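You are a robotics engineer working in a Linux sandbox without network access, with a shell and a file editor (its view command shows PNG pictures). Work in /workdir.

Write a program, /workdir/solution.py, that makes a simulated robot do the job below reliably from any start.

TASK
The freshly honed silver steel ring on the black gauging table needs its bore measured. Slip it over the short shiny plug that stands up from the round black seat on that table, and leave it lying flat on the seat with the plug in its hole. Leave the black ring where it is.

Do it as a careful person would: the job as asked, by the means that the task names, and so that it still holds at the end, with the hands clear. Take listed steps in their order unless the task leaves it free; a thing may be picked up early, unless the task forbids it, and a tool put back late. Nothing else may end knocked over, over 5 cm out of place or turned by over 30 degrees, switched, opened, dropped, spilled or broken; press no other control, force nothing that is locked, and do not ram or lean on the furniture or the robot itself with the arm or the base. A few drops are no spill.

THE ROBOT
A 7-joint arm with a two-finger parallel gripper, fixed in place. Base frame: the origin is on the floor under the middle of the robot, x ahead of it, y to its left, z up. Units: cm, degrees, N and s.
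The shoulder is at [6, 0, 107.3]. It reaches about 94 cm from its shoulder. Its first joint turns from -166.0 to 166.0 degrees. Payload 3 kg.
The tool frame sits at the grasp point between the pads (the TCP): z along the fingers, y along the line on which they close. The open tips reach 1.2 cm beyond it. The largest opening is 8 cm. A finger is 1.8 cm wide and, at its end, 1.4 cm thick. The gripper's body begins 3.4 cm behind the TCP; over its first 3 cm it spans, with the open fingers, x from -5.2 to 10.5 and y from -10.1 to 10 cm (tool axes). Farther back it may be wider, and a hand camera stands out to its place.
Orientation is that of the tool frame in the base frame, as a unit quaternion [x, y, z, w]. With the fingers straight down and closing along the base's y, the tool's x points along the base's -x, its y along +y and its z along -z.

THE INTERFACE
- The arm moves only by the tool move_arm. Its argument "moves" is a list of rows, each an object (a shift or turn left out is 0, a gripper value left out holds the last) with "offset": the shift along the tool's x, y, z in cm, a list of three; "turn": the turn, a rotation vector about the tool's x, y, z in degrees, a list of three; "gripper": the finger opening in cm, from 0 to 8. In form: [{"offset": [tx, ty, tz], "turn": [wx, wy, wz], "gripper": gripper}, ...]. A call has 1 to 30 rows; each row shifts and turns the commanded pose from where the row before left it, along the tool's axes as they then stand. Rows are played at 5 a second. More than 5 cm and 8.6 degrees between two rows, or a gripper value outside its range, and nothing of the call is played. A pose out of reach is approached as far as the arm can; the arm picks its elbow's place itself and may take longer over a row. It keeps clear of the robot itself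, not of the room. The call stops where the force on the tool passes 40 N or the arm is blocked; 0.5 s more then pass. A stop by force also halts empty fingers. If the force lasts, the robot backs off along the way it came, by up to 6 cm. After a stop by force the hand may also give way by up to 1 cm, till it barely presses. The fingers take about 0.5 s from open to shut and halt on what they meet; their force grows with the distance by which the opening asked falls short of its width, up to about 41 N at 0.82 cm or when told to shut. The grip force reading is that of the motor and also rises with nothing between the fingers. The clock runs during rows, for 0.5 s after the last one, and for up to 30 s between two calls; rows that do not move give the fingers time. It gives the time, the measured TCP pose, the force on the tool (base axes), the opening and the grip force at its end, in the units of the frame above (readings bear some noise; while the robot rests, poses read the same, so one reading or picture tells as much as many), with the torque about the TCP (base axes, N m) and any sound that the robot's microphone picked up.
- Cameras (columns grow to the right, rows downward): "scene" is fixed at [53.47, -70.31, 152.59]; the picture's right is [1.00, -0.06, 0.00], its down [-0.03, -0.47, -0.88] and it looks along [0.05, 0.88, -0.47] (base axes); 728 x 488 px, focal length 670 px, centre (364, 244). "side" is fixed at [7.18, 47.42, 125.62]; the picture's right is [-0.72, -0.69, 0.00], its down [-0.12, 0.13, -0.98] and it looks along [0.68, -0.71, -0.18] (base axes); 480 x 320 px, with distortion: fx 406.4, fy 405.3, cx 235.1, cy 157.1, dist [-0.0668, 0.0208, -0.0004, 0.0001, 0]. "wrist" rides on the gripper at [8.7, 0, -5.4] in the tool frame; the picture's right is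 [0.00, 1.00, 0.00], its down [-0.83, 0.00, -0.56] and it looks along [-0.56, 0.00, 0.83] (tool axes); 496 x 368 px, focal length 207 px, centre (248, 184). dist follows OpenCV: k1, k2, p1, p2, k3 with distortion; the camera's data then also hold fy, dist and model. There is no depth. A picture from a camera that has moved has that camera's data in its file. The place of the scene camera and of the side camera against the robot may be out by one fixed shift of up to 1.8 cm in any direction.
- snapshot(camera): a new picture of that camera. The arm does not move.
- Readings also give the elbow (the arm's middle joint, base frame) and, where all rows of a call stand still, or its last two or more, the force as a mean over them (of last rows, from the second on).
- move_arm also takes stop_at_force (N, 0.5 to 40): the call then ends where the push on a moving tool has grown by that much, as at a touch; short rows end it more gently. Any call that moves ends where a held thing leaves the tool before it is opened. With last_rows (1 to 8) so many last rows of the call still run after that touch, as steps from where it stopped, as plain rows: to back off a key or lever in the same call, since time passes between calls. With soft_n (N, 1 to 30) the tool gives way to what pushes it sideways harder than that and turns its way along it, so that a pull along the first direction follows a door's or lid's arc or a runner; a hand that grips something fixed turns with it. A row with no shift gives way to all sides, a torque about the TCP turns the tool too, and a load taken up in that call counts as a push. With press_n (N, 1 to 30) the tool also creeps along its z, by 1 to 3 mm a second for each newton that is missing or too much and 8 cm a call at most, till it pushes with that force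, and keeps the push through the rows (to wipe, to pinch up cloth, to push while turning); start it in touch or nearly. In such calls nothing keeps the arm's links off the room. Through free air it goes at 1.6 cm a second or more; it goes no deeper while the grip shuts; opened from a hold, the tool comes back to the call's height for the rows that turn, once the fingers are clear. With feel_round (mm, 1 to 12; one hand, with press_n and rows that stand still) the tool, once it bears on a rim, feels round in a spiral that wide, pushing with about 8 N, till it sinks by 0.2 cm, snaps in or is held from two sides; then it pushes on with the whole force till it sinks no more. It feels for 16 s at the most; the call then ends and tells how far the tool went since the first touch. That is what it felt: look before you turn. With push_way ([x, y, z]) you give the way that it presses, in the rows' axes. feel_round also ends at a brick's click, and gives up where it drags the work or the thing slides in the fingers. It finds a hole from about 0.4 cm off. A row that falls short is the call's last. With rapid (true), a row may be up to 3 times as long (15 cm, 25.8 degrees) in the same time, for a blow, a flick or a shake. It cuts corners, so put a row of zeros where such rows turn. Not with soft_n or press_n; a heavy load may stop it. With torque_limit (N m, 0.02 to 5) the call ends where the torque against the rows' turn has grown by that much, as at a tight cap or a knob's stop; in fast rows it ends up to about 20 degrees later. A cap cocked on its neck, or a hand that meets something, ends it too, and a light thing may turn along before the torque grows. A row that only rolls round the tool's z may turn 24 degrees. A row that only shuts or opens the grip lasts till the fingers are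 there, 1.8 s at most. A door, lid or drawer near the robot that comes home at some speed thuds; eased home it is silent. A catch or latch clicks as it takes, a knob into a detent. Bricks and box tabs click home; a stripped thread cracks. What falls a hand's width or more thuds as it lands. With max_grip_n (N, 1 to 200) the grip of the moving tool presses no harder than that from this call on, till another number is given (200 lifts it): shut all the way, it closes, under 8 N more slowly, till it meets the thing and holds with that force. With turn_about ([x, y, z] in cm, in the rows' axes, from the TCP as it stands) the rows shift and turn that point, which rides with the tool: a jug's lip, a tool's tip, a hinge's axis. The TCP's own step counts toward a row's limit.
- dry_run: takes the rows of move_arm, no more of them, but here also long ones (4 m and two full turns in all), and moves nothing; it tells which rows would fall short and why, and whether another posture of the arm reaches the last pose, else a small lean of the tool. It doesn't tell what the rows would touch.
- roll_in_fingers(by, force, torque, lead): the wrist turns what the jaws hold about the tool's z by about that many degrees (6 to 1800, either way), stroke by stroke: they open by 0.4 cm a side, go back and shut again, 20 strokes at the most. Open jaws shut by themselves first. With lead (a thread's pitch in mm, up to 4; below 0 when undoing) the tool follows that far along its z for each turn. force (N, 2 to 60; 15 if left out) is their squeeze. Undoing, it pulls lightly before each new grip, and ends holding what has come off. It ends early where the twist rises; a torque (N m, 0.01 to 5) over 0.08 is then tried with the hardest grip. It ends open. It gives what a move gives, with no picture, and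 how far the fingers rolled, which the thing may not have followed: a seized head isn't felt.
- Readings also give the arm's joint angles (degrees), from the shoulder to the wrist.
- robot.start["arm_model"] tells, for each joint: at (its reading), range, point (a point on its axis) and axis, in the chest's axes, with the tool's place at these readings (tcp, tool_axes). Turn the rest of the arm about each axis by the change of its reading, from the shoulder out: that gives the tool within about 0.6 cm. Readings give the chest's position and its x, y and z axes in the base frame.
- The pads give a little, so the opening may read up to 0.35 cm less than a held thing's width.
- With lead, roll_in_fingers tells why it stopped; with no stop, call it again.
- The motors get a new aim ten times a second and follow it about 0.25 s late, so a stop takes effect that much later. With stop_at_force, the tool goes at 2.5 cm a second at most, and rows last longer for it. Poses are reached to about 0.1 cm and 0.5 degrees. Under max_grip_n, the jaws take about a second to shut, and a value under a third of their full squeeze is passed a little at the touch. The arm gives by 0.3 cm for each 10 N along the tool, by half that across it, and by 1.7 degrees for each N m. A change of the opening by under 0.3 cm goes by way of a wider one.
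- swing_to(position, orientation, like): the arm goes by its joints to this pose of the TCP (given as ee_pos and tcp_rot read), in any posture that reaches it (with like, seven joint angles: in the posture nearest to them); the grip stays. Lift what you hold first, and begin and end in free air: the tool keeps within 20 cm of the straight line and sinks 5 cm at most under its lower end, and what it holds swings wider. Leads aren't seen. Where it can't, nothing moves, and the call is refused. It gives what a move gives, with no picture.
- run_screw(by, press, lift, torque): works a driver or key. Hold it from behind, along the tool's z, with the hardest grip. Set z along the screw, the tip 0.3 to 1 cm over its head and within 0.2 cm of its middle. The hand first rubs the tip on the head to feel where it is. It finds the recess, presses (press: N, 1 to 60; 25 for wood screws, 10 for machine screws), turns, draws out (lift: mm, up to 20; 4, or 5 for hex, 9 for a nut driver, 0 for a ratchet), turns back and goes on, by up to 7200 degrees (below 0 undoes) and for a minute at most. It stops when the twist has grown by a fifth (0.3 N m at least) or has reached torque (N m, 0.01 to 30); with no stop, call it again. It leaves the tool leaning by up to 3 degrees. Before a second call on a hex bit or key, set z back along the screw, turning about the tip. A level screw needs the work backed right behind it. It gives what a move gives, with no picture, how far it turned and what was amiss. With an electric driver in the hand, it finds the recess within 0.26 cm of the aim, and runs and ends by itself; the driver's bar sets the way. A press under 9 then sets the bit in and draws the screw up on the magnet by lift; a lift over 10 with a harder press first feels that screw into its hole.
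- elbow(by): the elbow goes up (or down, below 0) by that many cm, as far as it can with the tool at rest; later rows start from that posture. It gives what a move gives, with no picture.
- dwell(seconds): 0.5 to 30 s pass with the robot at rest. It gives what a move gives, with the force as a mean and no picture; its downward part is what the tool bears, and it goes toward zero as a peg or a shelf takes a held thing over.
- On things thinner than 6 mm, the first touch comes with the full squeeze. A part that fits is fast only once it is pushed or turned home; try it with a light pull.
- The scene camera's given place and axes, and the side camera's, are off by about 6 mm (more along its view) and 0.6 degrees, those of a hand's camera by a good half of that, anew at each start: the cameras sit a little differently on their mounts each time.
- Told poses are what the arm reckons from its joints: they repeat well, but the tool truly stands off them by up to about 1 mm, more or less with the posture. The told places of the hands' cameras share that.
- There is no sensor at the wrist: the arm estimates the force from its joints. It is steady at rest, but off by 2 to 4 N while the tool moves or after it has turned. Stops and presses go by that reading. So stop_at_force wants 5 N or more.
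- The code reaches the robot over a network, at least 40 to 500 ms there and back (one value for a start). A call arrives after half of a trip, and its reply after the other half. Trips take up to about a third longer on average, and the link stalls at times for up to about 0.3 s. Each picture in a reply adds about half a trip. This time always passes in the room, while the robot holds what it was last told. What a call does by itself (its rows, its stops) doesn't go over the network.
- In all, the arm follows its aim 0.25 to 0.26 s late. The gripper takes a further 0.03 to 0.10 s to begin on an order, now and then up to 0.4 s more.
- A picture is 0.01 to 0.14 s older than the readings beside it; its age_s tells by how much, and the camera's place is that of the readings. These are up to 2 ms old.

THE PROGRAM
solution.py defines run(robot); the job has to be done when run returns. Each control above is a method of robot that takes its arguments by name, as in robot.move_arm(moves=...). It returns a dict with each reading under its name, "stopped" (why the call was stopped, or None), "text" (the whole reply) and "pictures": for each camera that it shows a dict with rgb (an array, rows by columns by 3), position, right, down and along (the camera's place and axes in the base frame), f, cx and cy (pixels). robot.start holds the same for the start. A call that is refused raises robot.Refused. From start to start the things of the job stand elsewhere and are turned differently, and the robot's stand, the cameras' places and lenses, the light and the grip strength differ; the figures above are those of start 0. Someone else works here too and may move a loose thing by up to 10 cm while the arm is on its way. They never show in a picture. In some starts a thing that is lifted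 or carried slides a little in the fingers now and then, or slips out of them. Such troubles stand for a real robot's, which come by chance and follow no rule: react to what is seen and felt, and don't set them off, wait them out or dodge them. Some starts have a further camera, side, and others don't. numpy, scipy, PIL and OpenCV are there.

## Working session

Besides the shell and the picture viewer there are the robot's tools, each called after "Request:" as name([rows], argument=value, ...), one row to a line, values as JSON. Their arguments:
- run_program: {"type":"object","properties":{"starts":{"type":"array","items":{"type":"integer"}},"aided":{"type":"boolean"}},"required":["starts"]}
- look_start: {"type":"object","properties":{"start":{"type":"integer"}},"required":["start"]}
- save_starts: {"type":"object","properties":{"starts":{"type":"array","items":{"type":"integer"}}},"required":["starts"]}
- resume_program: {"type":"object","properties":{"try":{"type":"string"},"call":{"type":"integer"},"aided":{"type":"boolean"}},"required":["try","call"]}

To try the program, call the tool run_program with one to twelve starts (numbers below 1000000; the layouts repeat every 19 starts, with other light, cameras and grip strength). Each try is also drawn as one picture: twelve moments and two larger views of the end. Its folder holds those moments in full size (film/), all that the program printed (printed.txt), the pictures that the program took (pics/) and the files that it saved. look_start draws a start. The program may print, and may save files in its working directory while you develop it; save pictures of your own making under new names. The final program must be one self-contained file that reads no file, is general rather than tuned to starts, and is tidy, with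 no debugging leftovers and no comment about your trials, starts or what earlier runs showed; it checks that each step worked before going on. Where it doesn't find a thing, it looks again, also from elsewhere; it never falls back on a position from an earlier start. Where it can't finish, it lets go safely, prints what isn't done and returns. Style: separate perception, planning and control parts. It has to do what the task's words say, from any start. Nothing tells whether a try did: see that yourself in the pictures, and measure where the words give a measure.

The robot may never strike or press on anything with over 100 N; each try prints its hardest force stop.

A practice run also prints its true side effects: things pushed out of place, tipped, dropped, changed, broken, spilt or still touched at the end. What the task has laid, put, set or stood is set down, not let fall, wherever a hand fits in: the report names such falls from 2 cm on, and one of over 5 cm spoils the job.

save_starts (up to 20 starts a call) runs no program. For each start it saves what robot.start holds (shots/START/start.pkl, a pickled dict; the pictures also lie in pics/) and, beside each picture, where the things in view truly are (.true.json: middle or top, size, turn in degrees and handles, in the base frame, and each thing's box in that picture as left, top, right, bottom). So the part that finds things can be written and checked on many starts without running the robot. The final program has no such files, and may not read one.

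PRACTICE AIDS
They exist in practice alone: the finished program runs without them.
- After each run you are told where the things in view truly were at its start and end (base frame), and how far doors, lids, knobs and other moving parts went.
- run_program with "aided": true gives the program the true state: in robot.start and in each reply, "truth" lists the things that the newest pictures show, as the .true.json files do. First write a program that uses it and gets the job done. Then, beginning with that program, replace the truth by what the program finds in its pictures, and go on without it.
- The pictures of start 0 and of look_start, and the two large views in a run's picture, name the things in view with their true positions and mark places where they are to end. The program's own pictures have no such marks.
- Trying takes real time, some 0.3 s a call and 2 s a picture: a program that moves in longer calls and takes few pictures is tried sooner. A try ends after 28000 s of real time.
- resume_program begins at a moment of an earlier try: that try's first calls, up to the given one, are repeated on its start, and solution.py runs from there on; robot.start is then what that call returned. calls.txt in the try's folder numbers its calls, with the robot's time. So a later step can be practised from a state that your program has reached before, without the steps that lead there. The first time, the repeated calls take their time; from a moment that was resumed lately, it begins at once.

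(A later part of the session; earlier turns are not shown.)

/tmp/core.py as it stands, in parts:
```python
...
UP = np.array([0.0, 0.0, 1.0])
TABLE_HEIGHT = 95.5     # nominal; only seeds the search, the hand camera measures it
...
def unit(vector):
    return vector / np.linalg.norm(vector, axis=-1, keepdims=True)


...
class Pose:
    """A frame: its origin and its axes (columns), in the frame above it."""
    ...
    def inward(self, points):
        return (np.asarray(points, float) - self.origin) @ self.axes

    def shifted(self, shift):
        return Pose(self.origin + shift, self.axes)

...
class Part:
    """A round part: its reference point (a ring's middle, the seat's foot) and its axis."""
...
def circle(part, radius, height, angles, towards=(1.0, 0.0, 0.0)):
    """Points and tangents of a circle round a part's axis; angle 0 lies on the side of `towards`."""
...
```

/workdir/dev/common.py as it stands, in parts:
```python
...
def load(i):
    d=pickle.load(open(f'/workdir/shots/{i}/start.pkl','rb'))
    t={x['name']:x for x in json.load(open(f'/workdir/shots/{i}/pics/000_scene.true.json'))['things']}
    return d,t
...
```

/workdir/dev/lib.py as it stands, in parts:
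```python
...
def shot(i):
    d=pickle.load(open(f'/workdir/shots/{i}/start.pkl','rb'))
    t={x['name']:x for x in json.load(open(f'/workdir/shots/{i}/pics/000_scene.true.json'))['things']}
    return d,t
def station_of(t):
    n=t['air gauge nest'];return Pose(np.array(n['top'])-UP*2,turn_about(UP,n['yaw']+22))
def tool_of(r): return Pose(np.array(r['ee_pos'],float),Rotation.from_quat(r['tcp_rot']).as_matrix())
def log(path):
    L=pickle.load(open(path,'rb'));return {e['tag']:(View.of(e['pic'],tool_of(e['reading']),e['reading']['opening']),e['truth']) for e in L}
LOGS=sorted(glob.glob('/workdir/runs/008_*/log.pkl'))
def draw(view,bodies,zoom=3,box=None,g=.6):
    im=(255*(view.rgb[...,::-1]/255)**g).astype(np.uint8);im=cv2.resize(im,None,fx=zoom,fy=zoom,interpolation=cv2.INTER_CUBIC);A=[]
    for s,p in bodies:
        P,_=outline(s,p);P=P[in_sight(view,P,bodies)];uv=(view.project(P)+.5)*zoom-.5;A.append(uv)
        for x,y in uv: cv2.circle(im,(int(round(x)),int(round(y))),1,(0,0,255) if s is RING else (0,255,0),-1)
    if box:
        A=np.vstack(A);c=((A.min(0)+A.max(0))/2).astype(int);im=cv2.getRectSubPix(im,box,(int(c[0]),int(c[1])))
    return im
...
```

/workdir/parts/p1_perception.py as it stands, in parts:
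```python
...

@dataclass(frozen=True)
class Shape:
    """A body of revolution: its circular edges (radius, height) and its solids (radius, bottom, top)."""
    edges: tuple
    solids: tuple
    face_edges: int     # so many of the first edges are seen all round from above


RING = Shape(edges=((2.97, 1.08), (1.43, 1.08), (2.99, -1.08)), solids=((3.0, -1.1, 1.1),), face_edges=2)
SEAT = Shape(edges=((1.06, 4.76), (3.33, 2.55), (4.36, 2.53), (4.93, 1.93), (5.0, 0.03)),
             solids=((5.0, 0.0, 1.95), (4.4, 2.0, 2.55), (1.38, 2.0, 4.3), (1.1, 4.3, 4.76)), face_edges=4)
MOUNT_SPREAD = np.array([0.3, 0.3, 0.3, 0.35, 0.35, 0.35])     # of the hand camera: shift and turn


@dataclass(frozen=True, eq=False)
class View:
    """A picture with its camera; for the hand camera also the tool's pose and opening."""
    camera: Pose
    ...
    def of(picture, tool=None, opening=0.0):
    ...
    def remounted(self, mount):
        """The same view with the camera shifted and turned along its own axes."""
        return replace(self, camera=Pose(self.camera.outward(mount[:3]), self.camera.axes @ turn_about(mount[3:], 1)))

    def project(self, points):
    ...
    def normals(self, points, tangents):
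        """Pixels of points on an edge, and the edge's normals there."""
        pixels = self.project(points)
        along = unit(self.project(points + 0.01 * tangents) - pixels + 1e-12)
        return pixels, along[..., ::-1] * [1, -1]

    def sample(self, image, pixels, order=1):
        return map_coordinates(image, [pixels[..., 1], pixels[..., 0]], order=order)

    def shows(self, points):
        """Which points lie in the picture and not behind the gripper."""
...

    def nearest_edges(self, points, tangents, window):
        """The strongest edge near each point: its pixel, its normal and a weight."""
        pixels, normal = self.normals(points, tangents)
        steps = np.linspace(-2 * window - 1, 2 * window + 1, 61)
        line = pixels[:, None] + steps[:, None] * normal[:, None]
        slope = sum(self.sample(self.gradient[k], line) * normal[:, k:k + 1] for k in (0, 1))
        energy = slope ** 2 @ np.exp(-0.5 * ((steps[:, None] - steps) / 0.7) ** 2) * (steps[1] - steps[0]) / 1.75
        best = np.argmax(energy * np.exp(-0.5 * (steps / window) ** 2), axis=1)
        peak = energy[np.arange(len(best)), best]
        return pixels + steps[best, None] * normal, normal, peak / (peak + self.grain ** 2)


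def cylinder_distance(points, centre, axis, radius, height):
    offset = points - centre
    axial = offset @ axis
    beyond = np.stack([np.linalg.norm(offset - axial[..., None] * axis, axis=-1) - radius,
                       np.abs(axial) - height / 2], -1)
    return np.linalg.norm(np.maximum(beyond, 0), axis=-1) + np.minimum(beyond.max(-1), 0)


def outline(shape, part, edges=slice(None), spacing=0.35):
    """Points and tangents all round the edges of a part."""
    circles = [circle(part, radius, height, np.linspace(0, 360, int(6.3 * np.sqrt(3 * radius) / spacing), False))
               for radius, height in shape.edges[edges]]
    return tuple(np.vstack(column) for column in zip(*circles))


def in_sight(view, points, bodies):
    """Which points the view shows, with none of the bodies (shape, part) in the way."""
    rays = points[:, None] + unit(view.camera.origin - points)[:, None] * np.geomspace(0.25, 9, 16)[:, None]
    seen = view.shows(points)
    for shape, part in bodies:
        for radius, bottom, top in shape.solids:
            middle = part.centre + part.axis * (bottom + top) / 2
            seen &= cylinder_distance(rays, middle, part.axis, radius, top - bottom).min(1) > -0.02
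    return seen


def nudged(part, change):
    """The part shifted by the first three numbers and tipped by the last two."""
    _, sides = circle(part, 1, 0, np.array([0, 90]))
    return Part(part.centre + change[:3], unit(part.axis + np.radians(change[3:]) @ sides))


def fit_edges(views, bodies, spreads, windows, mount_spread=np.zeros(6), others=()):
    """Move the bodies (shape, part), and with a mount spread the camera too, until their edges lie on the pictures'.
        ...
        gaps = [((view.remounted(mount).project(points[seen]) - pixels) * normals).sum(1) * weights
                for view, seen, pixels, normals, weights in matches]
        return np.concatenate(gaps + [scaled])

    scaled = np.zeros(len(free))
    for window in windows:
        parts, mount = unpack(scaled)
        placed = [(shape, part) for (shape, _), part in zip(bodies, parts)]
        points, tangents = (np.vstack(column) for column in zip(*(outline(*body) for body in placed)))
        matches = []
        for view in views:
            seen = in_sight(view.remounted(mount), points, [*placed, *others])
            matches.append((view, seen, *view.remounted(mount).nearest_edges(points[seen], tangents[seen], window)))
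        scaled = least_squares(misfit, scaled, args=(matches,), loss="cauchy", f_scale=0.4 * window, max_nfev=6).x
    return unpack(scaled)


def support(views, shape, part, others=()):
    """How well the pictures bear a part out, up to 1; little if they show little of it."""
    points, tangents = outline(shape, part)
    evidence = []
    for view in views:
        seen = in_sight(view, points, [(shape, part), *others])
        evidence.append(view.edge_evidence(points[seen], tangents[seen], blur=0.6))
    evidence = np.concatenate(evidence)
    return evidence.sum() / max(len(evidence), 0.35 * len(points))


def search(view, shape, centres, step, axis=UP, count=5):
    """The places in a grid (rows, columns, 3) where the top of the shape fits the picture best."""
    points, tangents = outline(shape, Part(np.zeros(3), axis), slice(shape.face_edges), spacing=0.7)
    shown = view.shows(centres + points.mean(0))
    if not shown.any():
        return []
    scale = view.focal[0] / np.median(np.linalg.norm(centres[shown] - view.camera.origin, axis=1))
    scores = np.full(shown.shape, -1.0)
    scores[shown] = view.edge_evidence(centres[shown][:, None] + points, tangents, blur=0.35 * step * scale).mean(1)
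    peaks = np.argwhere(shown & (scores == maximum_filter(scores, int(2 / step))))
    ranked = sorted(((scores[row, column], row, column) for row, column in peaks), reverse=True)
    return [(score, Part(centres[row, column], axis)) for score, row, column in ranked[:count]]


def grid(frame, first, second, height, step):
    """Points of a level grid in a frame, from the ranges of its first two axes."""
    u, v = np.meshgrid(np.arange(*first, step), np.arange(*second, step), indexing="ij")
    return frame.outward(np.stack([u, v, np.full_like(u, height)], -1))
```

View /tmp/a.png

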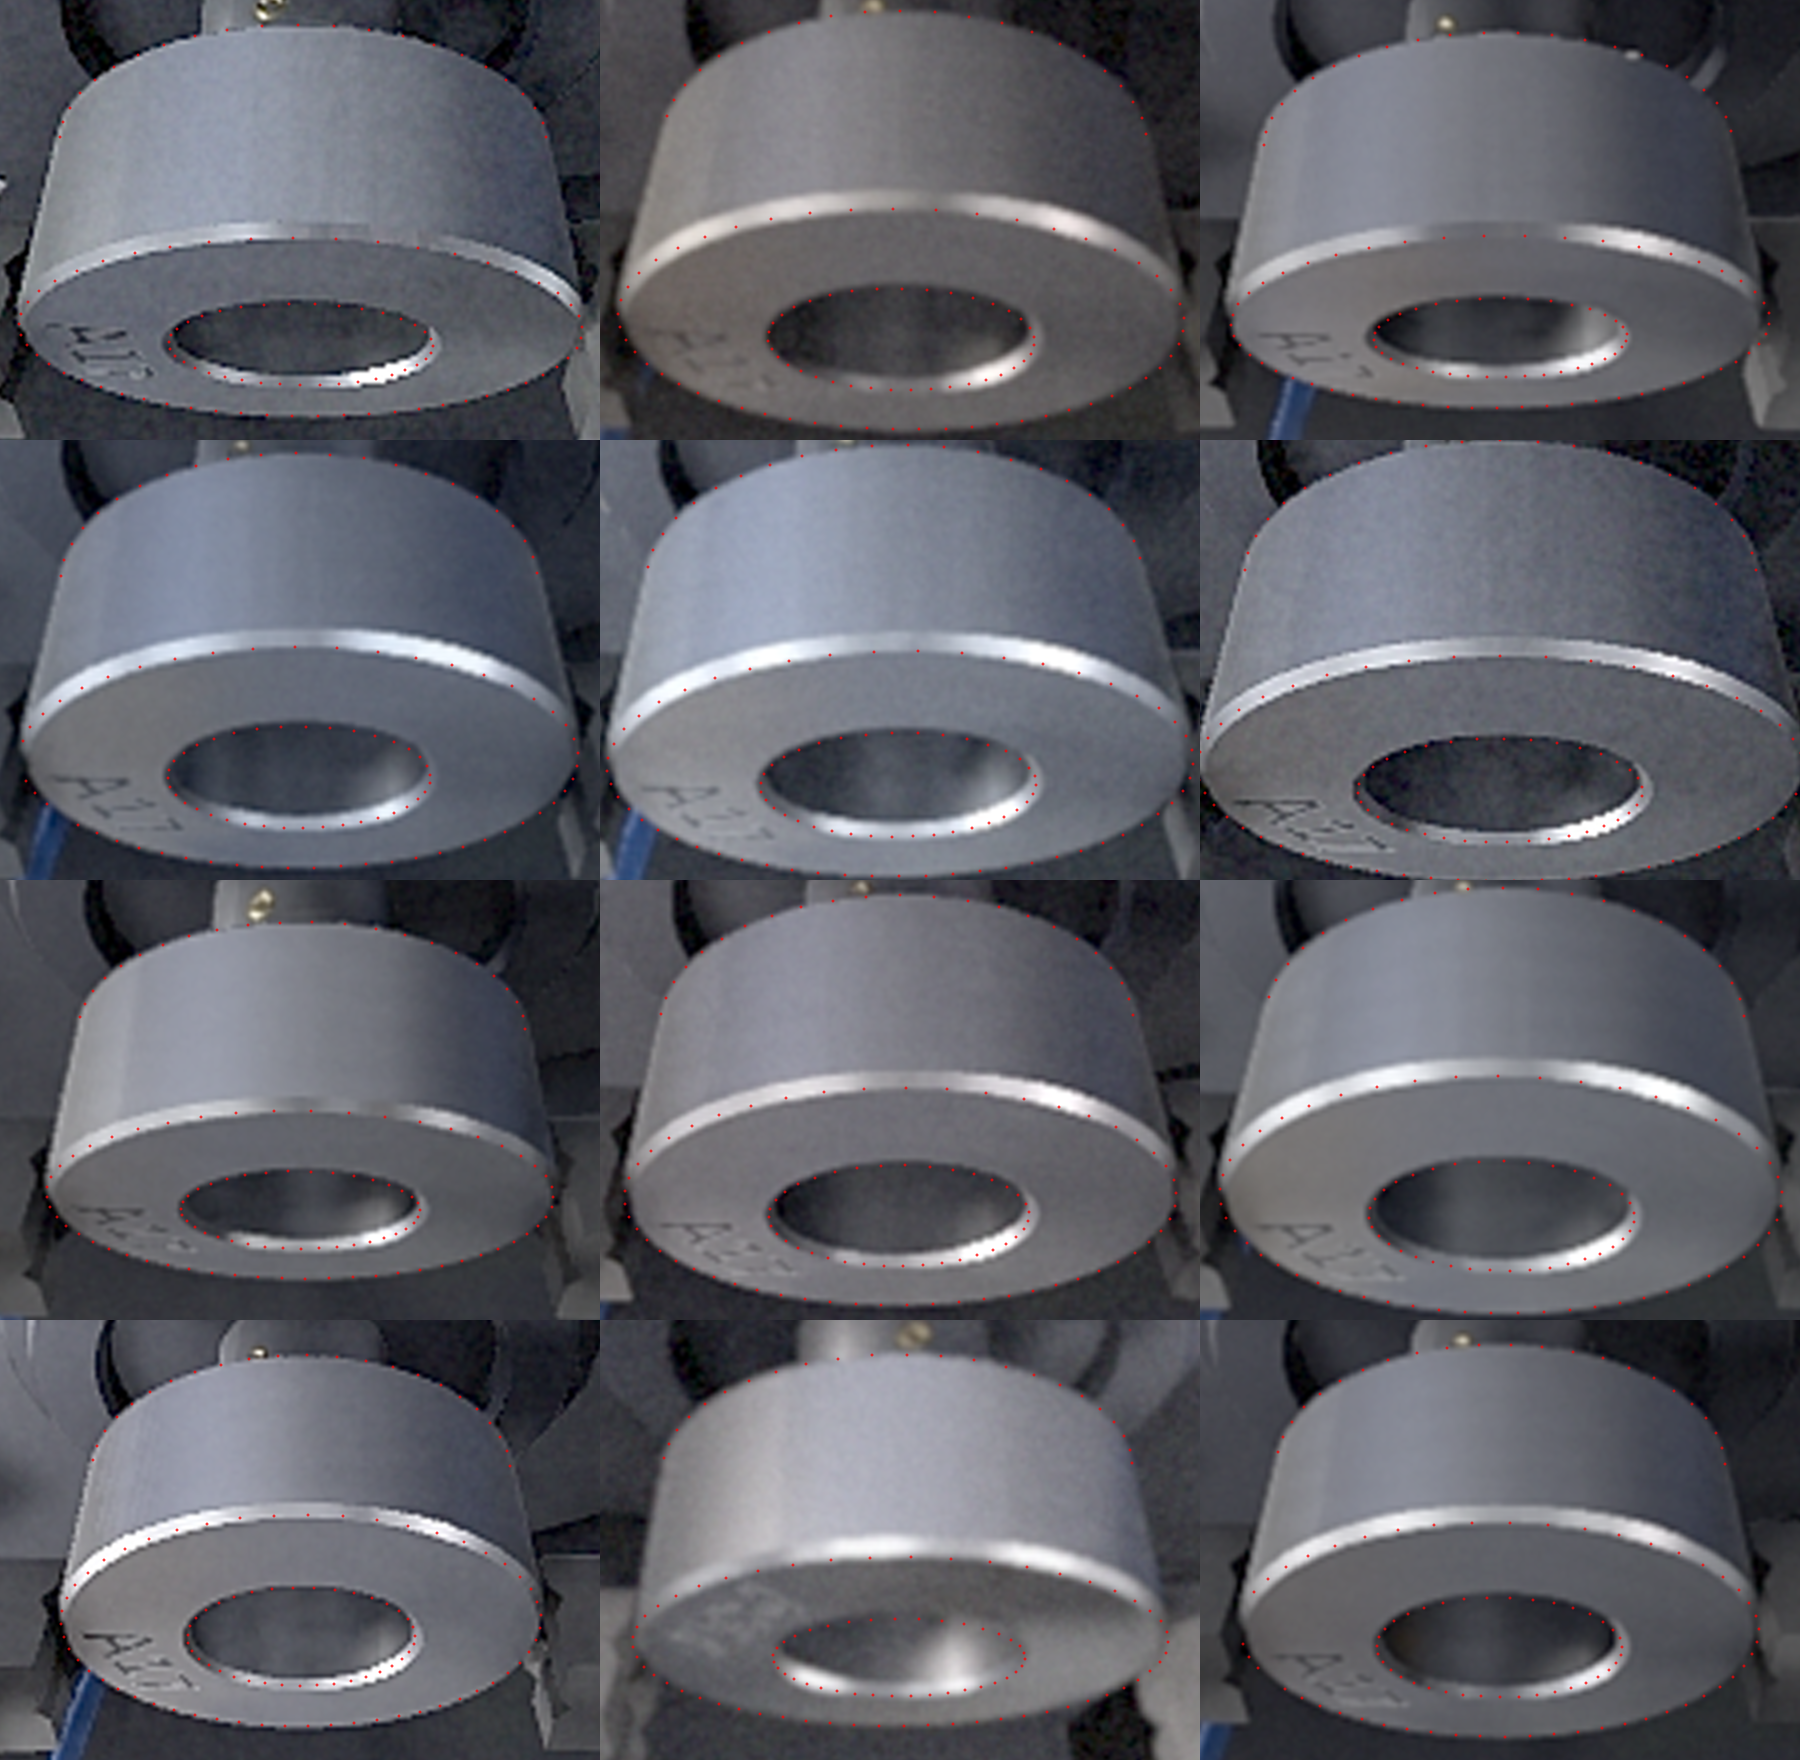

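```bash
cd /workdir/parts; python3 - <<'EOF'
s=open('p1_perception.py').read()
a=s.index('@dataclass(frozen=True)\nclass Shape');b=s.index('MOUNT_SPREAD =')
s=s[:a]+'''@dataclass(frozen=True)
class Shape:
    """A body of revolution, by its edges and by the cylinders (radius, bottom, top) that it fills.

    An edge is (radius, height, width and drop of its chamfer); a negative radius stands for the rim of a hole.
    """
    edges: tuple
    solids: tuple
    top_edges: int      # so many of the first edges are seen all round from above


RING = Shape(edges=((2.9, 1.1, 0.1, 0.1), (-1.5, 1.1, 0.1, 0.1), (2.99, -1.02, 0, 0)),
             solids=((3.0, -1.0, 1.0),), top_edges=2)
SEAT = Shape(edges=((1.08, 4.78, 0, 0), (-3.38, 2.6, 0.15, 0.2), (4.28, 2.6, 0.12, 0.12), (4.85, 2.0, 0.15, 0.15),
                    (4.4, 2.0, 0, 0), (5.0, 0.03, 0, 0)),
             solids=((5.0, 0.0, 1.85), (4.4, 2.0, 2.45), (1.38, 2.0, 4.3), (1.1, 4.3, 4.76)), top_edges=4)
'''+s[b:]
a=s.index('    def nearest_edges');b=s.index('def cylinder_distance')
s=s[:a]+'''    def nearest_edges(self, points, tangents, chamfers, window):
        """The clearest edge near each point: its pixel, its normal and a weight. A chamfer in view has two edges."""
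        pixels, normal = self.normals(points, tangents)
        facing = (np.cross(chamfers, tangents) * (self.camera.origin - points)).sum(1) > 0
        width = ((self.project(points + chamfers) - pixels) * normal).sum(1) * facing
        steps = np.linspace(-2.5 * window, 2.5 * window, 61)
        slopes = []
        for start in (pixels, pixels + width[:, None] * normal):
            line = start[:, None] + steps[:, None] * normal[:, None]
            slopes.append(sum(self.sample(self.gradient[k], line) * normal[:, k:k + 1] for k in (0, 1)))
        overlap = np.exp(-0.5 * (width[:, None] / SIG) ** 2)
        strength = np.sqrt((slopes[0] + slopes[1]) ** 2 / (1 + overlap) + (slopes[0] - slopes[1]) ** 2 / (1 + LAM - overlap))
        best = np.argmax(strength * np.exp(-0.5 * (steps / (WW*window)) ** 2), axis=1)
        peak = strength[np.arange(len(best)), best]
        return pixels + steps[best, None] * normal, normal, peak / (peak + self.grain)
SIG,LAM,WW=1.3,.2,1.5

'''+s[b:]
a=s.index('def outline');b=s.index('def in_sight')
s=s[:a]+'''def outline(shape, part, edges=None, spacing=0.35):
    """Points, tangents and chamfers all round the (first) edges of a part."""
    pieces = []
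    for radius, height, width, drop in shape.edges[:edges]:
        angles = np.linspace(0, 360, int(11 * np.sqrt(abs(radius)) / spacing), endpoint=False)
        points, tangents = circle(part, radius, height, angles)
        pieces.append((points, tangents, width * np.cross(tangents, part.axis) - drop * part.axis))
    return np.concatenate(pieces, axis=1)


'''+s[b:]
s=s.replace('''        points, tangents = (np.vstack(column) for column in zip(*(outline(*body) for body in placed)))
''','''        edges = np.concatenate([outline(*body) for body in placed], axis=1)
''').replace('''in_sight(view.remounted(mount), points, [*placed''','''in_sight(view.remounted(mount), edges[0], [*placed''').replace('nearest_edges(points[seen], tangents[seen], window)','nearest_edges(*edges[:, seen], window)')
s=s.replace('points, tangents = outline(shape, part)','points, tangents, _ = outline(shape, part)').replace('points, tangents = outline(shape, Part(np.zeros(3), axis), slice(shape.face_edges), spacing=0.7)','points, tangents, _ = outline(shape, Part(np.zeros(3), axis), shape.top_edges, spacing=0.7)')
open('p1_perception.py','w').write(s)
EOF
cd ../dev; sed -i 's/P,_=outline(s,p)/P=outline(s,p)[0]/' lib.py; cat > t_acc.py <<'EOF'
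from lib import *
from multiprocessing import Pool
def one(a):
    f,par=a
    for k,v in par.items(): setattr(core,k,v)
    RING,SEAT=core.RING,core.SEAT
    L=log(f);V=[L[f'view{k}'][0] for k in range(5)];T={};[T.update(L[f'view{k}'][1]) for k in range(5)]
    st=station_of(T);r0=np.array(T['honed ring']['centre'])
    (seat,ring),m=fit_edges(V,[(SEAT,Part(st.origin,UP)),(RING,Part(r0,UP))],[[2,2,2,0,0]]*2,[5,4,3,3,2,2,1.5,1.2,1,1],MOUNT_SPREAD)
    R=dict(mount=m,seat=st.inward(seat.centre),ring_rel=(ring.centre-seat.centre-r0+st.origin)@st.axes);off=seat.centre-st.origin
    for k in ('above','grip','hover','gap-0.8','open','up','away'):
        v,T=L[k];v=v.remounted(m);t=np.array(T['honed ring']['centre'])+off
        X=unit(-v.tool.axes[:,0]*[1,1,0]);F=np.stack([X,np.cross(UP,X),UP],1)
        (r,),_=fit_edges([v],[(RING,Part(t,UP))],[[.5,.5,.5,5,5]],[4,3,2,1.5,1.2,1,1],others=[(SEAT,seat)])
        R[k]=np.r_[(r.centre-t)@F,np.degrees(r.axis@F)[:2]]
        if k in('hover','gap-0.8'):
            (s2,),_=fit_edges([v],[(SEAT,seat)],[[.1,.1,.1,0,0]],[2,1.5,1,1],others=[(RING,r)]);R[k+' seat']=(s2.centre-seat.centre)@F
    return R,(m,seat.centre,ring.centre)
def ev(par):
    with Pool(2) as p: A=p.map(one,[(f,par) for f in LOGS])
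    print(par);pickle.dump({f:a[1] for f,a in zip(LOGS,A)},open('/tmp/cal.pkl','wb'))
    for k in A[0][0]:
        x=np.array([a[0][k] for a in A]);print(f'  {k:13s}',x.mean(0),'+-',x.std(0))
if __name__=='__main__':
    for p in sys.argv[1:] or ['{}']: ev(eval(p))
EOF
export OMP_NUM_THREADS=1; python3 t_acc.py 'dict(SIG=2,LAM=.1)' 'dict(LAM=1)' '{}'
```

```text
{'SIG': 2, 'LAM': 0.1}
  mount         [-0.    0.1   0.04  0.19 -0.18  0.13] +- [0.17 0.16 0.49 0.18 0.17 0.27]
  seat          [ 0.04 -0.03  0.04] +- [0.16 0.11 0.1 ]
  ring_rel      [-0.11  0.07  0.07] +- [0.03 0.02 0.02]
  above         [-0.16 -0.02  0.13  0.11  0.07] +- [0.04 0.04 0.03 0.2  0.13]
  grip          [-0.17 -0.01  0.13  0.15  0.17] +- [0.04 0.05 0.02 0.14 0.16]
  hover         [-0.17  0.01  0.12  0.49  0.05] +- [0.04 0.05 0.05 0.44 0.18]
  hover seat    [-0.02  0.    0.01] +- [0.02 0.02 0.03]
  gap-0.8       [-0.16 -0.01  0.14  0.57  0.06] +- [0.05 0.03 0.04 0.44 0.2 ]
  gap-0.8 seat  [-0.03  0.    0.06] +- [0.03 0.03 0.02]
  open          [-0.09  0.    0.11 -0.06  0.09] +- [0.03 0.02 0.02 0.16 0.16]
  up            [-0.17  0.    0.19  0.15  0.04] +- [0.06 0.03 0.05 0.51 0.19]
  away          [-0.08  0.    0.09 -0.77 -0.03] +- [0.08 0.02 0.06 0.31 0.21]
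{'LAM': 1}
  mount         [ 0.    0.07  0.06  0.15 -0.2   0.17] +- [0.17 0.17 0.5  0.17 0.19 0.26]
  seat          [ 0.03 -0.04  0.01] +- [0.16 0.12 0.1 ]
  ring_rel      [-0.09  0.07  0.08] +- [0.03 0.02 0.03]
  above         [-0.17 -0.01  0.14  0.1   0.11] +- [0.03 0.04 0.03 0.27 0.13]
  grip          [-0.17  0.01  0.12  0.11  0.2 ] +- [0.04 0.04 0.02 0.15 0.22]
  hover         [-0.16  0.02  0.11  0.42  0.07] +- [0.04 0.04 0.04 0.45 0.21]
  hover seat    [-0.02  0.02  0.01] +- [0.02 0.01 0.03]
  gap-0.8       [-0.15  0.    0.13  0.5   0.09] +- [0.05 0.03 0.03 0.44 0.23]
  gap-0.8 seat  [-0.02  0.02  0.05] +- [0.03 0.02 0.03]
  open          [-0.1   0.01  0.11 -0.06  0.1 ] +- [0.02 0.02 0.02 0.19 0.17]
  up            [-0.17  0.01  0.19  0.06  0.13] +- [0.03 0.02 0.04 0.35 0.21]
  away          [-0.32 -0.03  0.2  -1.09 -0.12] +- [0.15 0.04 0.09 0.67 0.64]
{}
  mount         [-0.    0.09  0.05  0.17 -0.19  0.15] +- [0.17 0.17 0.5  0.18 0.2  0.28]
  seat          [ 0.04 -0.04  0.03] +- [0.16 0.11 0.1 ]
  ring_rel      [-0.1   0.07  0.07] +- [0.03 0.02 0.03]
  above         [-0.17 -0.02  0.13  0.11  0.08] +- [0.04 0.04 0.03 0.23 0.12]
  grip          [-0.17 -0.    0.12  0.14  0.18] +- [0.05 0.05 0.02 0.13 0.19]
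  hover         [-0.16  0.01  0.11  0.45  0.06] +- [0.04 0.04 0.05 0.45 0.18]
  hover seat    [-0.02  0.01  0.01] +- [0.02 0.01 0.03]
  gap-0.8       [-0.15 -0.01  0.13  0.54  0.07] +- [0.05 0.03 0.04 0.44 0.22]
  gap-0.8 seat  [-0.03  0.01  0.06] +- [0.03 0.02 0.02]
  open          [-0.09  0.    0.11 -0.05  0.09] +- [0.02 0.02 0.02 0.17 0.17]
  up            [-0.16  0.    0.18  0.07  0.13] +- [0.03 0.02 0.05 0.37 0.18]
  away          [-0.19 -0.01  0.15 -0.72  0.09] +- [0.09 0.02 0.07 0.36 0.22]
```

```bash
cd /workdir/dev; cat > t_shape.py <<'EOF'
from lib import *
cal=pickle.load(open('/tmp/cal.pkl','rb'))
TAGS=['view1','view2','view3','view4','above','down','hover','gap-0.4','open','up','away']
D=[]
for f in LOGS:
    L=log(f);st=station_of(L['view1'][1]);D.append(dict(V=[L[k][0] for k in TAGS],s=st.origin,r=np.array(L['above'][1]['honed ring']['centre']),h=[np.array(L[k][1]['honed ring']['centre']) for k in('hover','gap-0.4')],x=np.r_[cal[f][0],cal[f][1]-st.origin,np.zeros(2+10+3*len(TAGS))]))
sig=np.r_[MOUNT_SPREAD,[1,1,1],[.04,.04],[.05,.05,.05,1,1]*2,[.03]*3*len(TAGS)]
def shapes(p):
    e=np.array(RING.edges+SEAT.edges,float);e[:,:2]+=p[:18].reshape(9,2);e[:,2:]+=p[18:].reshape(9,2)*(e[:,2:]!=0)
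    return replace(RING,edges=tuple(map(tuple,e[:3]))),replace(SEAT,edges=tuple(map(tuple,e[3:])))
def scene(d,x,k):
    o=x[6:9];seat=Part(d['s']+o,UP);t=TAGS[k]
    if k<6: ring=Part(d['r']+o+np.r_[x[9:11],0],UP)
    elif k<8: ring=nudged(Part(d['h'][k-6]+o,UP),x[11+5*(k-6):16+5*(k-6)])
    else: ring=Part(seat.centre+3.1*UP,UP)
    v=d['V'][k];v=replace(v,camera=v.camera.shifted(x[21+3*k:24+3*k]))
    return v.remounted(x[:6]),ring,seat
def edges(p,ring,seat):
    R,S=shapes(p);out=[]
    for sh,sh0,pt in((R,RING,ring),(S,SEAT,seat)):
        for e,e0 in zip(sh.edges,sh0.edges):
            a=np.linspace(0,360,int(11*np.sqrt(abs(e0[0]))/.35),endpoint=False);P,T=circle(pt,e[0],e[1],a);out.append((P,T,e[2]*np.cross(T,pt.axis)-e[3]*pt.axis))
    return np.concatenate(out,axis=1)
p=np.zeros(36)
for it,w in enumerate([2,1.5,1.2,1,1,1,1]):
    H=np.eye(18)/.3**2;g=np.zeros(18);keep=[];tot=[]
    for d in D:
        Js=[];rs=[];x=d['x']
        for k in range(len(TAGS)):
            v,ring,seat=scene(d,x,k);E=edges(p,ring,seat);seen=in_sight(v,E[0],[(RING,ring),(SEAT,seat)]);px,n,wt=v.nearest_edges(*E[:,seen],w)
            def res(x,p):
                v,ring,seat=scene(d,x,k);return ((v.project(edges(p,ring,seat)[0][seen])-px)*n).sum(1)
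            r=res(x,p);W=wt/np.sqrt(1+(r/(.4*w))**2);J=np.zeros((len(r),len(x)+18))
            for j in [*range(21),*range(21+3*k,24+3*k)]: J[:,j]=(res(x+1e-4*np.eye(len(x))[j],p)-r)/1e-4
            for j in range(18): J[:,len(x)+j]=(res(x,p+1e-4*np.eye(36)[j])-r)/1e-4
            Js.append(J*W[:,None]);rs.append(r*W);tot.append(np.median(abs(r)))
        J=np.vstack(Js);r=np.concatenate(rs);A=J.T@J;b=J.T@r;n=len(x);Axx=A[:n,:n]+np.diag(1/sig**2);bx=b[:n]+x/sig**2;K=np.linalg.solve(Axx,np.c_[A[:n,n:],bx])
        H+=A[n:,n:]-A[n:,:n]@K[:,:-1];g+=b[n:]-A[n:,:n]@K[:,-1];keep.append(K)
    H[1,1]+=1e8  # ring top height fixes the gauge
    dp=-np.linalg.solve(H,g);p[:18]+=dp
    for d,K in zip(D,keep): d['x']=d['x']-K[:,-1]-K[:,:-1]@dp
    print(it,np.mean(tot).round(3),p[:18],flush=True)
print(np.array(shapes(p)[0].edges).round(3).tolist(),np.array(shapes(p)[1].edges).round(3).tolist());X=np.array([d['x'] for d in D]);print(X[:,:9].mean(0),X[:,:9].std(0));print(X[:,21:].reshape(12,-1,3).mean(0).T,X[:,21:].std())
EOF
OMP_NUM_THREADS=1 python3 t_shape.py
```

```text
0 0.653 [ 0.02  0.    0.02 -0.02  0.02  0.    0.02 -0.04  0.04 -0.02 -0.01 -0.02 -0.01 -0.03 -0.05 -0.05 -0.02  0.04]
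1 0.348 [ 0.02  0.    0.03 -0.02  0.03  0.01  0.02 -0.06  0.06 -0.02 -0.01 -0.02 -0.01 -0.03 -0.07 -0.07 -0.02  0.06]
2 0.258 [ 0.02  0.    0.03 -0.02  0.03  0.01  0.03 -0.06  0.06 -0.01 -0.01 -0.02 -0.02 -0.03 -0.07 -0.07 -0.02  0.06]
3 0.22 [ 0.02  0.    0.03 -0.02  0.03  0.01  0.02 -0.06  0.07 -0.01 -0.01 -0.01 -0.02 -0.03 -0.07 -0.07 -0.03  0.07]
4 0.208 [ 0.02 -0.    0.03 -0.02  0.03  0.01  0.02 -0.07  0.07 -0.01 -0.01 -0.01 -0.02 -0.03 -0.07 -0.06 -0.03  0.07]
5 0.205 [ 0.02 -0.    0.03 -0.01  0.03  0.01  0.02 -0.07  0.07 -0.01 -0.01 -0.01 -0.02 -0.03 -0.07 -0.06 -0.03  0.07]
6 0.206 [ 0.02 -0.    0.03 -0.01  0.03  0.01  0.02 -0.07  0.07 -0.01 -0.02 -0.01 -0.02 -0.03 -0.06 -0.05 -0.03  0.07]
[[2.92, 1.1, 0.1, 0.1], [-1.471, 1.085, 0.1, 0.1], [3.02, -1.01, 0.0, 0.0]] [[1.105, 4.713, 0.0, 0.0], [-3.308, 2.594, 0.15, 0.2], [4.265, 2.587, 0.12, 0.12], [4.83, 1.968, 0.15, 0.15], [4.337, 1.946, 0.0, 0.0], [4.972, 0.103, 0.0, 0.0]]
[-0.02  0.03  0.15  0.12 -0.12  0.08 -0.01 -0.01  0.04] [0.15 0.16 0.47 0.21 0.19 0.21 0.16 0.12 0.07]
[[-0.    0.   -0.    0.01 -0.    0.   -0.    0.   -0.01  0.    0.  ]
 [-0.   -0.    0.    0.    0.    0.   -0.    0.    0.   -0.   -0.01]
 [-0.    0.   -0.01  0.01  0.   -0.    0.   -0.    0.   -0.    0.  ]] 0.009134478861967917
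```

```bash
cd /workdir/parts; python3 - <<'EOF'
s=open('p1_perception.py').read()
a=s.index('RING = Shape');b=s.index('MOUNT_SPREAD =')
s=s[:a]+'''RING = Shape(edges=((2.92, 1.1, 0.09, 0.09), (-1.48, 1.09, 0.09, 0.09), (3.02, -1.01, 0, 0)),
             solids=((3.0, -1.0, 1.0),), top_edges=2)
SEAT = Shape(edges=((1.1, 4.71, 0, 0), (-3.31, 2.59, 0.15, 0.2), (4.27, 2.59, 0.12, 0.12), (4.83, 1.97, 0.15, 0.15),
                    (4.34, 1.95, 0, 0), (4.97, 0.1, 0, 0)),
             solids=((4.97, 0.1, 1.8), (4.34, 2.0, 2.45), (1.38, 2.0, 4.3), (1.1, 4.3, 4.7)), top_edges=4)
'''+s[b:]
open('p1_perception.py','w').write(s)
EOF
cd ../dev; export OMP_NUM_THREADS=1; python3 t_acc.py 'dict(SIG=2,LAM=.1)' 'dict(LAM=1)' '{}'
```

```text
{'SIG': 2, 'LAM': 0.1}
  mount         [-0.03  0.06  0.15  0.15 -0.11  0.16] +- [0.17 0.17 0.49 0.18 0.17 0.27]
  seat          [-0.01 -0.02  0.06] +- [0.16 0.12 0.1 ]
  ring_rel      [-0.03  0.02  0.02] +- [0.03 0.02 0.03]
  above         [-0.02 -0.02 -0.01 -0.05  0.02] +- [0.04 0.03 0.03 0.25 0.12]
  grip          [-0.03 -0.01  0.    0.07  0.1 ] +- [0.04 0.04 0.02 0.17 0.21]
  hover         [-0.02 -0.   -0.01  0.39  0.03] +- [0.04 0.04 0.04 0.45 0.2 ]
  hover seat    [0.01 0.   0.  ] +- [0.02 0.01 0.02]
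  gap-0.8       [-0.02 -0.02  0.01  0.47  0.04] +- [0.05 0.03 0.03 0.46 0.21]
  gap-0.8 seat  [ 0.01 -0.    0.01] +- [0.02 0.02 0.02]
  open          [ 0.01 -0.01 -0.    0.02  0.1 ] +- [0.04 0.02 0.02 0.16 0.17]
  up            [-0.04 -0.01  0.05  0.16 -0.08] +- [0.04 0.02 0.03 0.44 0.19]
  away          [ 0.    0.   -0.   -0.58 -0.05] +- [0.09 0.02 0.07 0.32 0.22]
{'LAM': 1}
  mount         [-0.03  0.05  0.14  0.16 -0.1   0.23] +- [0.16 0.17 0.49 0.17 0.19 0.25]
  seat          [-0.02 -0.02  0.04] +- [0.16 0.12 0.1 ]
  ring_rel      [-0.02  0.03  0.02] +- [0.03 0.02 0.02]
  above         [-0.03 -0.01  0.01 -0.02 -0.02] +- [0.04 0.03 0.03 0.34 0.18]
  grip          [-0.04  0.01  0.01  0.1   0.13] +- [0.05 0.04 0.02 0.19 0.26]
  hover         [-0.01  0.   -0.01  0.4   0.01] +- [0.04 0.04 0.04 0.45 0.24]
  hover seat    [0.01 0.01 0.01] +- [0.02 0.01 0.03]
  gap-0.8       [-0.01 -0.01  0.01  0.49  0.05] +- [0.05 0.03 0.03 0.46 0.24]
  gap-0.8 seat  [0.01 0.   0.02] +- [0.03 0.02 0.02]
  open          [ 0.02 -0.    0.    0.01  0.11] +- [0.02 0.02 0.02 0.22 0.18]
  up            [-0.05  0.    0.05 -0.13  0.01] +- [0.03 0.01 0.04 0.41 0.29]
  away          [-0.22 -0.03  0.1  -1.17 -0.4 ] +- [0.14 0.03 0.08 0.66 0.52]
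{}
  mount         [-0.03  0.06  0.14  0.16 -0.11  0.19] +- [0.16 0.17 0.49 0.18 0.19 0.26]
  seat          [-0.01 -0.02  0.05] +- [0.16 0.12 0.1 ]
  ring_rel      [-0.03  0.02  0.02] +- [0.03 0.02 0.02]
  above         [-0.02 -0.02  0.   -0.03 -0.01] +- [0.04 0.03 0.03 0.29 0.15]
  grip          [-0.03 -0.    0.01  0.08  0.11] +- [0.05 0.04 0.02 0.16 0.24]
  hover         [-0.02  0.   -0.01  0.39  0.02] +- [0.04 0.04 0.04 0.46 0.23]
  hover seat    [0.01 0.01 0.01] +- [0.02 0.01 0.03]
  gap-0.8       [-0.01 -0.02  0.01  0.48  0.04] +- [0.05 0.03 0.03 0.45 0.22]
  gap-0.8 seat  [ 0.01 -0.    0.01] +- [0.03 0.02 0.02]
  open          [ 0.02 -0.01  0.    0.01  0.09] +- [0.03 0.02 0.02 0.19 0.19]
  up            [-0.03 -0.    0.04  0.01 -0.  ] +- [0.03 0.02 0.04 0.31 0.17]
  away          [-0.08 -0.    0.04 -0.61  0.04] +- [0.09 0.02 0.07 0.42 0.25]
```

```bash
cd /workdir/parts; python3 - <<'EOF'
s=open('p1_perception.py').read()
s=s.replace('''        overlap = np.exp(-0.5 * (width[:, None] / SIG) ** 2)
        strength = np.sqrt((slopes[0] + slopes[1]) ** 2 / (1 + overlap) + (slopes[0] - slopes[1]) ** 2 / (1 + LAM - overlap))
        best = np.argmax(strength * np.exp(-0.5 * (steps / (WW*window)) ** 2), axis=1)
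''','''        overlap = np.exp(-width[:, None] ** 2 / 8)
        strength = np.sqrt(np.add(*slopes) ** 2 / (1 + overlap) + np.subtract(*slopes) ** 2 / (1.1 - overlap))
        best = np.argmax(strength * np.exp(-0.5 * (steps / (1.5 * window)) ** 2), axis=1)
''').replace('SIG,LAM,WW=1.3,.2,1.5\n','')
open('p1_perception.py','w').write(s)
EOF
cd ../dev; cat >> lib.py <<'EOF'
def starts():
    for i in range(19):
        d,t=shot(i);yield f'shot{i}',d['pictures'],t,tool_of(d)
    for f in LOGS:
        L=pickle.load(open(f,'rb'));t={};[t.update(e['truth']) for e in L[:5]];P={}
        for c in('scene','side','wrist'):
            p=f.replace('log.pkl',f'pics/000_{c}')
            if os.path.exists(p+'.json'):
                j=json.load(open(p+'.json'));j['rgb']=cv2.imread(p+'.png')[...,::-1];P[c]=j
        yield f[-15:-8],P,t,None
EOF
cat ../runs/008_start21/pics/000_scene.json; echo; cat > t_coarse.py <<'EOF'
from lib import *
BASE=Pose(np.zeros(3),np.eye(3));cam=sys.argv[1]
G=grid(BASE,(10,105),(-95,95),TABLE_HEIGHT,.4)
for name,P,t,tool in starts():
    if cam not in P or (cam=='wrist' and not tool): continue
    v=View.of(P[cam],*((tool,8) if cam=='wrist' else ()));st=station_of(t);t0=time.time()
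    if not v.shows(st.origin): print(name,'not shown');continue
    C=search(v,SEAT,G,.4,count=12);o=[]
    for k,(s,p) in enumerate(C):
        (q,),_=fit_edges([v],[(SEAT,p)],[[1,1,.3,0,0]],[2,1.5,1]);o.append((support([v],SEAT,q),s,k,np.linalg.norm(q.centre-st.origin)))
    o.sort(reverse=True);good=[x for x in o if x[3]<3.5];bad=[x for x in o if x[3]>=3.5]
    print(name,'good',np.array(good[:1]),'bad',np.array(bad[0]),round(v.grain,3),round(time.time()-t0,1))
EOF
OMP_NUM_THREADS=1 python3 t_coarse.py scene > /tmp/o1 & OMP_NUM_THREADS=1 python3 t_coarse.py wrist > /tmp/o2; OMP_NUM_THREADS=1 python3 t_coarse.py side > /tmp/o3; wait; cat /tmp/o1 /tmp/o2 /tmp/o3
```

```text
{"position": [10.03, -69.11, 160.35], "right": [0.5606, -0.8281, 0.0], "down": [-0.5958, -0.4034, -0.6945], "along": [0.5751, 0.3893, -0.7195], "f": 670.4, "cx": 364.0, "cy": 244.0, "age_s": 0.033}
shot0 good [[0.59 0.46 0.   0.85]] bad [ 0.22  0.25  4.   94.32] 0.037 4.8
shot1 good [[0.59 0.53 0.   0.96]] bad [ 0.3   0.28  1.   10.32] 0.03 3.1
shot2 good [[0.61 0.53 0.   1.65]] bad [  0.33   0.44   1.   149.3 ] 0.035 3.9
shot3 good [[0.62 0.49 0.   1.56]] bad [ 0.33  0.24  9.   20.4 ] 0.032 2.5
shot4 good [[0.73 0.63 0.   0.41]] bad [ 0.33  0.23  8.   39.28] 0.026 2.3
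shot5 good [[0.6  0.52 0.   1.17]] bad [0.35 0.33 1.   8.74] 0.037 2.7
shot6 good [[0.75 0.6  0.   1.51]] bad [ 0.31  0.31  2.   17.15] 0.028 2.6
shot7 good [[0.72 0.64 0.   0.4 ]] bad [ 0.3   0.29  2.   17.82] 0.024 2.7
shot8 good [[0.75 0.65 0.   1.79]] bad [ 0.34  0.33  1.   20.93] 0.026 3.3
shot9 good [[0.67 0.52 0.   0.78]] bad [ 0.32  0.41  1.   95.84] 0.024 4.2
shot10 good [[0.68 0.6  0.   0.36]] bad [ 0.28  0.21  7.   19.75] 0.029 2.4
shot11 good [[0.74 0.62 0.   0.47]] bad [0.25 0.3  2.   8.91] 0.029 3.7
shot12 good [[0.75 0.57 0.   1.01]] bad [0.27 0.3  4.   9.37] 0.027 3.9
shot13 good [[0.73 0.64 0.   1.55]] bad [0.35 0.35 2.   7.94] 0.031 3.7
shot14 good [[0.7  0.66 0.   1.66]] bad [ 0.27  0.24  5.   72.1 ] 0.028 2.8
shot15 good [[0.6  0.43 0.   1.16]] bad [ 0.26  0.21  9.   24.83] 0.04 3.1
shot16 good [[0.68 0.55 0.   0.67]] bad [  0.29   0.38   1.   150.62] 0.03 5.1
shot17 good [[0.67 0.52 0.   0.75]] bad [ 0.29  0.31  1.   17.08] 0.035 3.8
shot18 good [[0.7  0.61 0.   1.49]] bad [ 0.36  0.33  3.   21.42] 0.029 4.3
start21 good [[0.72 0.57 0.   1.4 ]] bad [ 0.32  0.32  2.   18.97] 0.029 3.3
start24 good [[0.76 0.63 0.   2.19]] bad [ 0.36  0.36  1.   19.1 ] 0.024 3.3
start25 good [[0.79 0.72 0.   0.32]] bad [ 0.38  0.23  4.   89.27] 0.027 3.8
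start26 good [[0.71 0.55 0.   2.08]] bad [ 0.3   0.28  1.   21.24] 0.03 2.5
start27 good [[0.59 0.52 0.   1.27]] bad [ 0.38  0.23  6.   29.16] 0.032 3.0
start28 good [[0.73 0.63 0.   0.68]] bad [ 0.3   0.32  2.   19.26] 0.023 3.5
start29 good [[0.63 0.5  0.   0.8 ]] bad [ 0.26  0.24 10.   95.75] 0.028 2.6
start30 good [[0.67 0.58 0.   1.69]] bad [0.29 0.29 3.   8.91] 0.03 3.1
start31 good [[0.75 0.54 0.   1.35]] bad [ 0.27  0.26  1.   17.37] 0.028 3.4
start32 good [[0.75 0.53 0.   1.46]] bad [ 0.36  0.18 10.   15.68] 0.028 3.3
start33 good [[0.76 0.67 0.   1.22]] bad [ 0.27  0.25  1.   23.95] 0.022 3.4
start34 good [[0.76 0.66 0.   1.29]] bad [ 0.31  0.31  1.   19.91] 0.025 3.2
shot0 not shown
shot1 not shown
shot2 good [[ 0.3   0.29 11.    1.56]] bad [0.3  0.33 8.   9.63] 0.031 3.4
shot3 good [] bad [ 0.32  0.3   2.   24.61] 0.032 2.5
shot4 good [[0.39 0.48 0.   0.88]] bad [ 0.31  0.33  1.   17.85] 0.031 2.4
shot5 good [[0.5  0.45 0.   0.38]] bad [ 0.28  0.3   3.   17.14] 0.028 2.6
shot6 good [[0.39 0.43 0.   1.09]] bad [ 0.28  0.3   2.   18.32] 0.031 2.1
shot7 not shown
shot8 good [] bad [ 0.29  0.34  0.   23.93] 0.028 2.4
shot9 good [[0.45 0.4  0.   0.92]] bad [ 0.27  0.24 11.   30.99] 0.03 2.3
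shot10 good [[0.42 0.34 1.   0.4 ]] bad [0.29 0.3  4.   9.98] 0.029 1.7
shot11 not shown
shot12 not shown
shot13 good [[0.4  0.39 0.   1.93]] bad [ 0.38  0.28  9.   12.34] 0.032 2.0
shot14 not shown
shot15 good [[0.64 0.49 0.   0.36]] bad [ 0.26  0.26  5.   22.12] 0.027 2.0
shot16 good [[0.47 0.4  3.   0.89]] bad [ 0.33  0.36  5.   27.9 ] 0.03 2.5
shot17 not shown
shot18 not shown
shot0 good [] bad [  0.47   0.53   0.   101.41] 0.041 3.6
shot1 good [] bad [ 0.32  0.41  0.   73.78] 0.045 3.9
shot2 good [[0.42 0.43 0.   0.19]] bad [ 0.36  0.31  4.   18.99] 0.038 2.5
shot3 good [] bad [  0.42   0.49   1.   115.92] 0.035 4.9
shot4 good [[0.45 0.41 0.   1.36]] bad [ 0.28  0.27  4.   67.76] 0.052 4.1
shot5 good [[0.55 0.41 0.   0.39]] bad [  0.31   0.4    1.   115.54] 0.043 4.3
shot6 good [[0.39 0.35 3.   1.69]] bad [  0.38   0.44   1.   112.07] 0.06 5.5
shot7 good [[0.42 0.38 5.   1.59]] bad [ 0.42  0.43  3.   91.22] 0.039 3.8
shot8 good [[0.44 0.44 0.   2.19]] bad [ 0.36  0.43  1.   95.42] 0.043 3.8
shot9 good [[0.42 0.29 9.   1.91]] bad [ 0.32  0.43  0.   44.52] 0.056 3.4
shot10 good [[0.43 0.38 2.   2.8 ]] bad [ 0.36  0.36  4.   21.89] 0.031 1.9
shot11 good [[0.49 0.31 3.   0.87]] bad [  0.31   0.31   2.   107.65] 0.051 4.1
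shot12 good [[0.53 0.5  0.   1.55]] bad [ 0.32  0.35  3.   25.11] 0.045 2.9
shot13 good [[0.45 0.42 6.   1.72]] bad [  0.47   0.5    1.   126.01] 0.04 3.1
shot14 good [[0.65 0.56 0.   1.71]] bad [ 0.31  0.26 11.   22.5 ] 0.042 3.1
shot15 good [[0.38 0.32 9.   1.02]] bad [  0.44   0.46   0.   322.96] 0.052 6.2
shot16 good [[0.39 0.39 0.   0.58]] bad [ 0.32  0.36  1.   32.51] 0.045 3.1
shot17 good [[0.44 0.38 7.   1.81]] bad [ 0.37  0.39  6.   94.71] 0.041 3.2
shot18 good [[0.48 0.45 8.   1.38]] bad [ 0.47  0.47  4.   78.88] 0.035 2.9
start21 good [] bad [  0.46   0.49   2.   309.12] 0.052 6.1
start24 good [] bad [ 0.5   0.5   6.   85.94] 0.036 3.7
start25 good [[0.42 0.42 3.   0.54]] bad [  0.44   0.42   4.   147.81] 0.039 3.7
start26 good [[0.47 0.46 3.   1.28]] bad [ 0.44  0.44  5.   79.72] 0.035 3.7
start27 good [[0.5  0.46 0.   1.9 ]] bad [ 0.3   0.32  1.   88.47] 0.043 2.8
start28 good [] bad [ 0.3   0.36  1.   30.06] 0.048 4.2
start29 good [[0.63 0.57 0.   1.18]] bad [  0.45   0.46   8.   247.59] 0.037 5.5
start30 good [[0.5  0.46 0.   2.84]] bad [ 0.42  0.45  1.   95.15] 0.042 3.5
start31 good [[0.65 0.61 0.   0.39]] bad [  0.46   0.48   2.   119.28] 0.036 3.9
start32 good [[0.49 0.49 3.   1.43]] bad [ 0.42  0.47  5.   86.11] 0.042 2.7
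start33 good [[0.48 0.4  0.   1.65]] bad [ 0.31  0.31  6.   22.96] 0.041 4.5
start34 good [] bad [ 0.32  0.38  1.   29.42] 0.042 4.8
```

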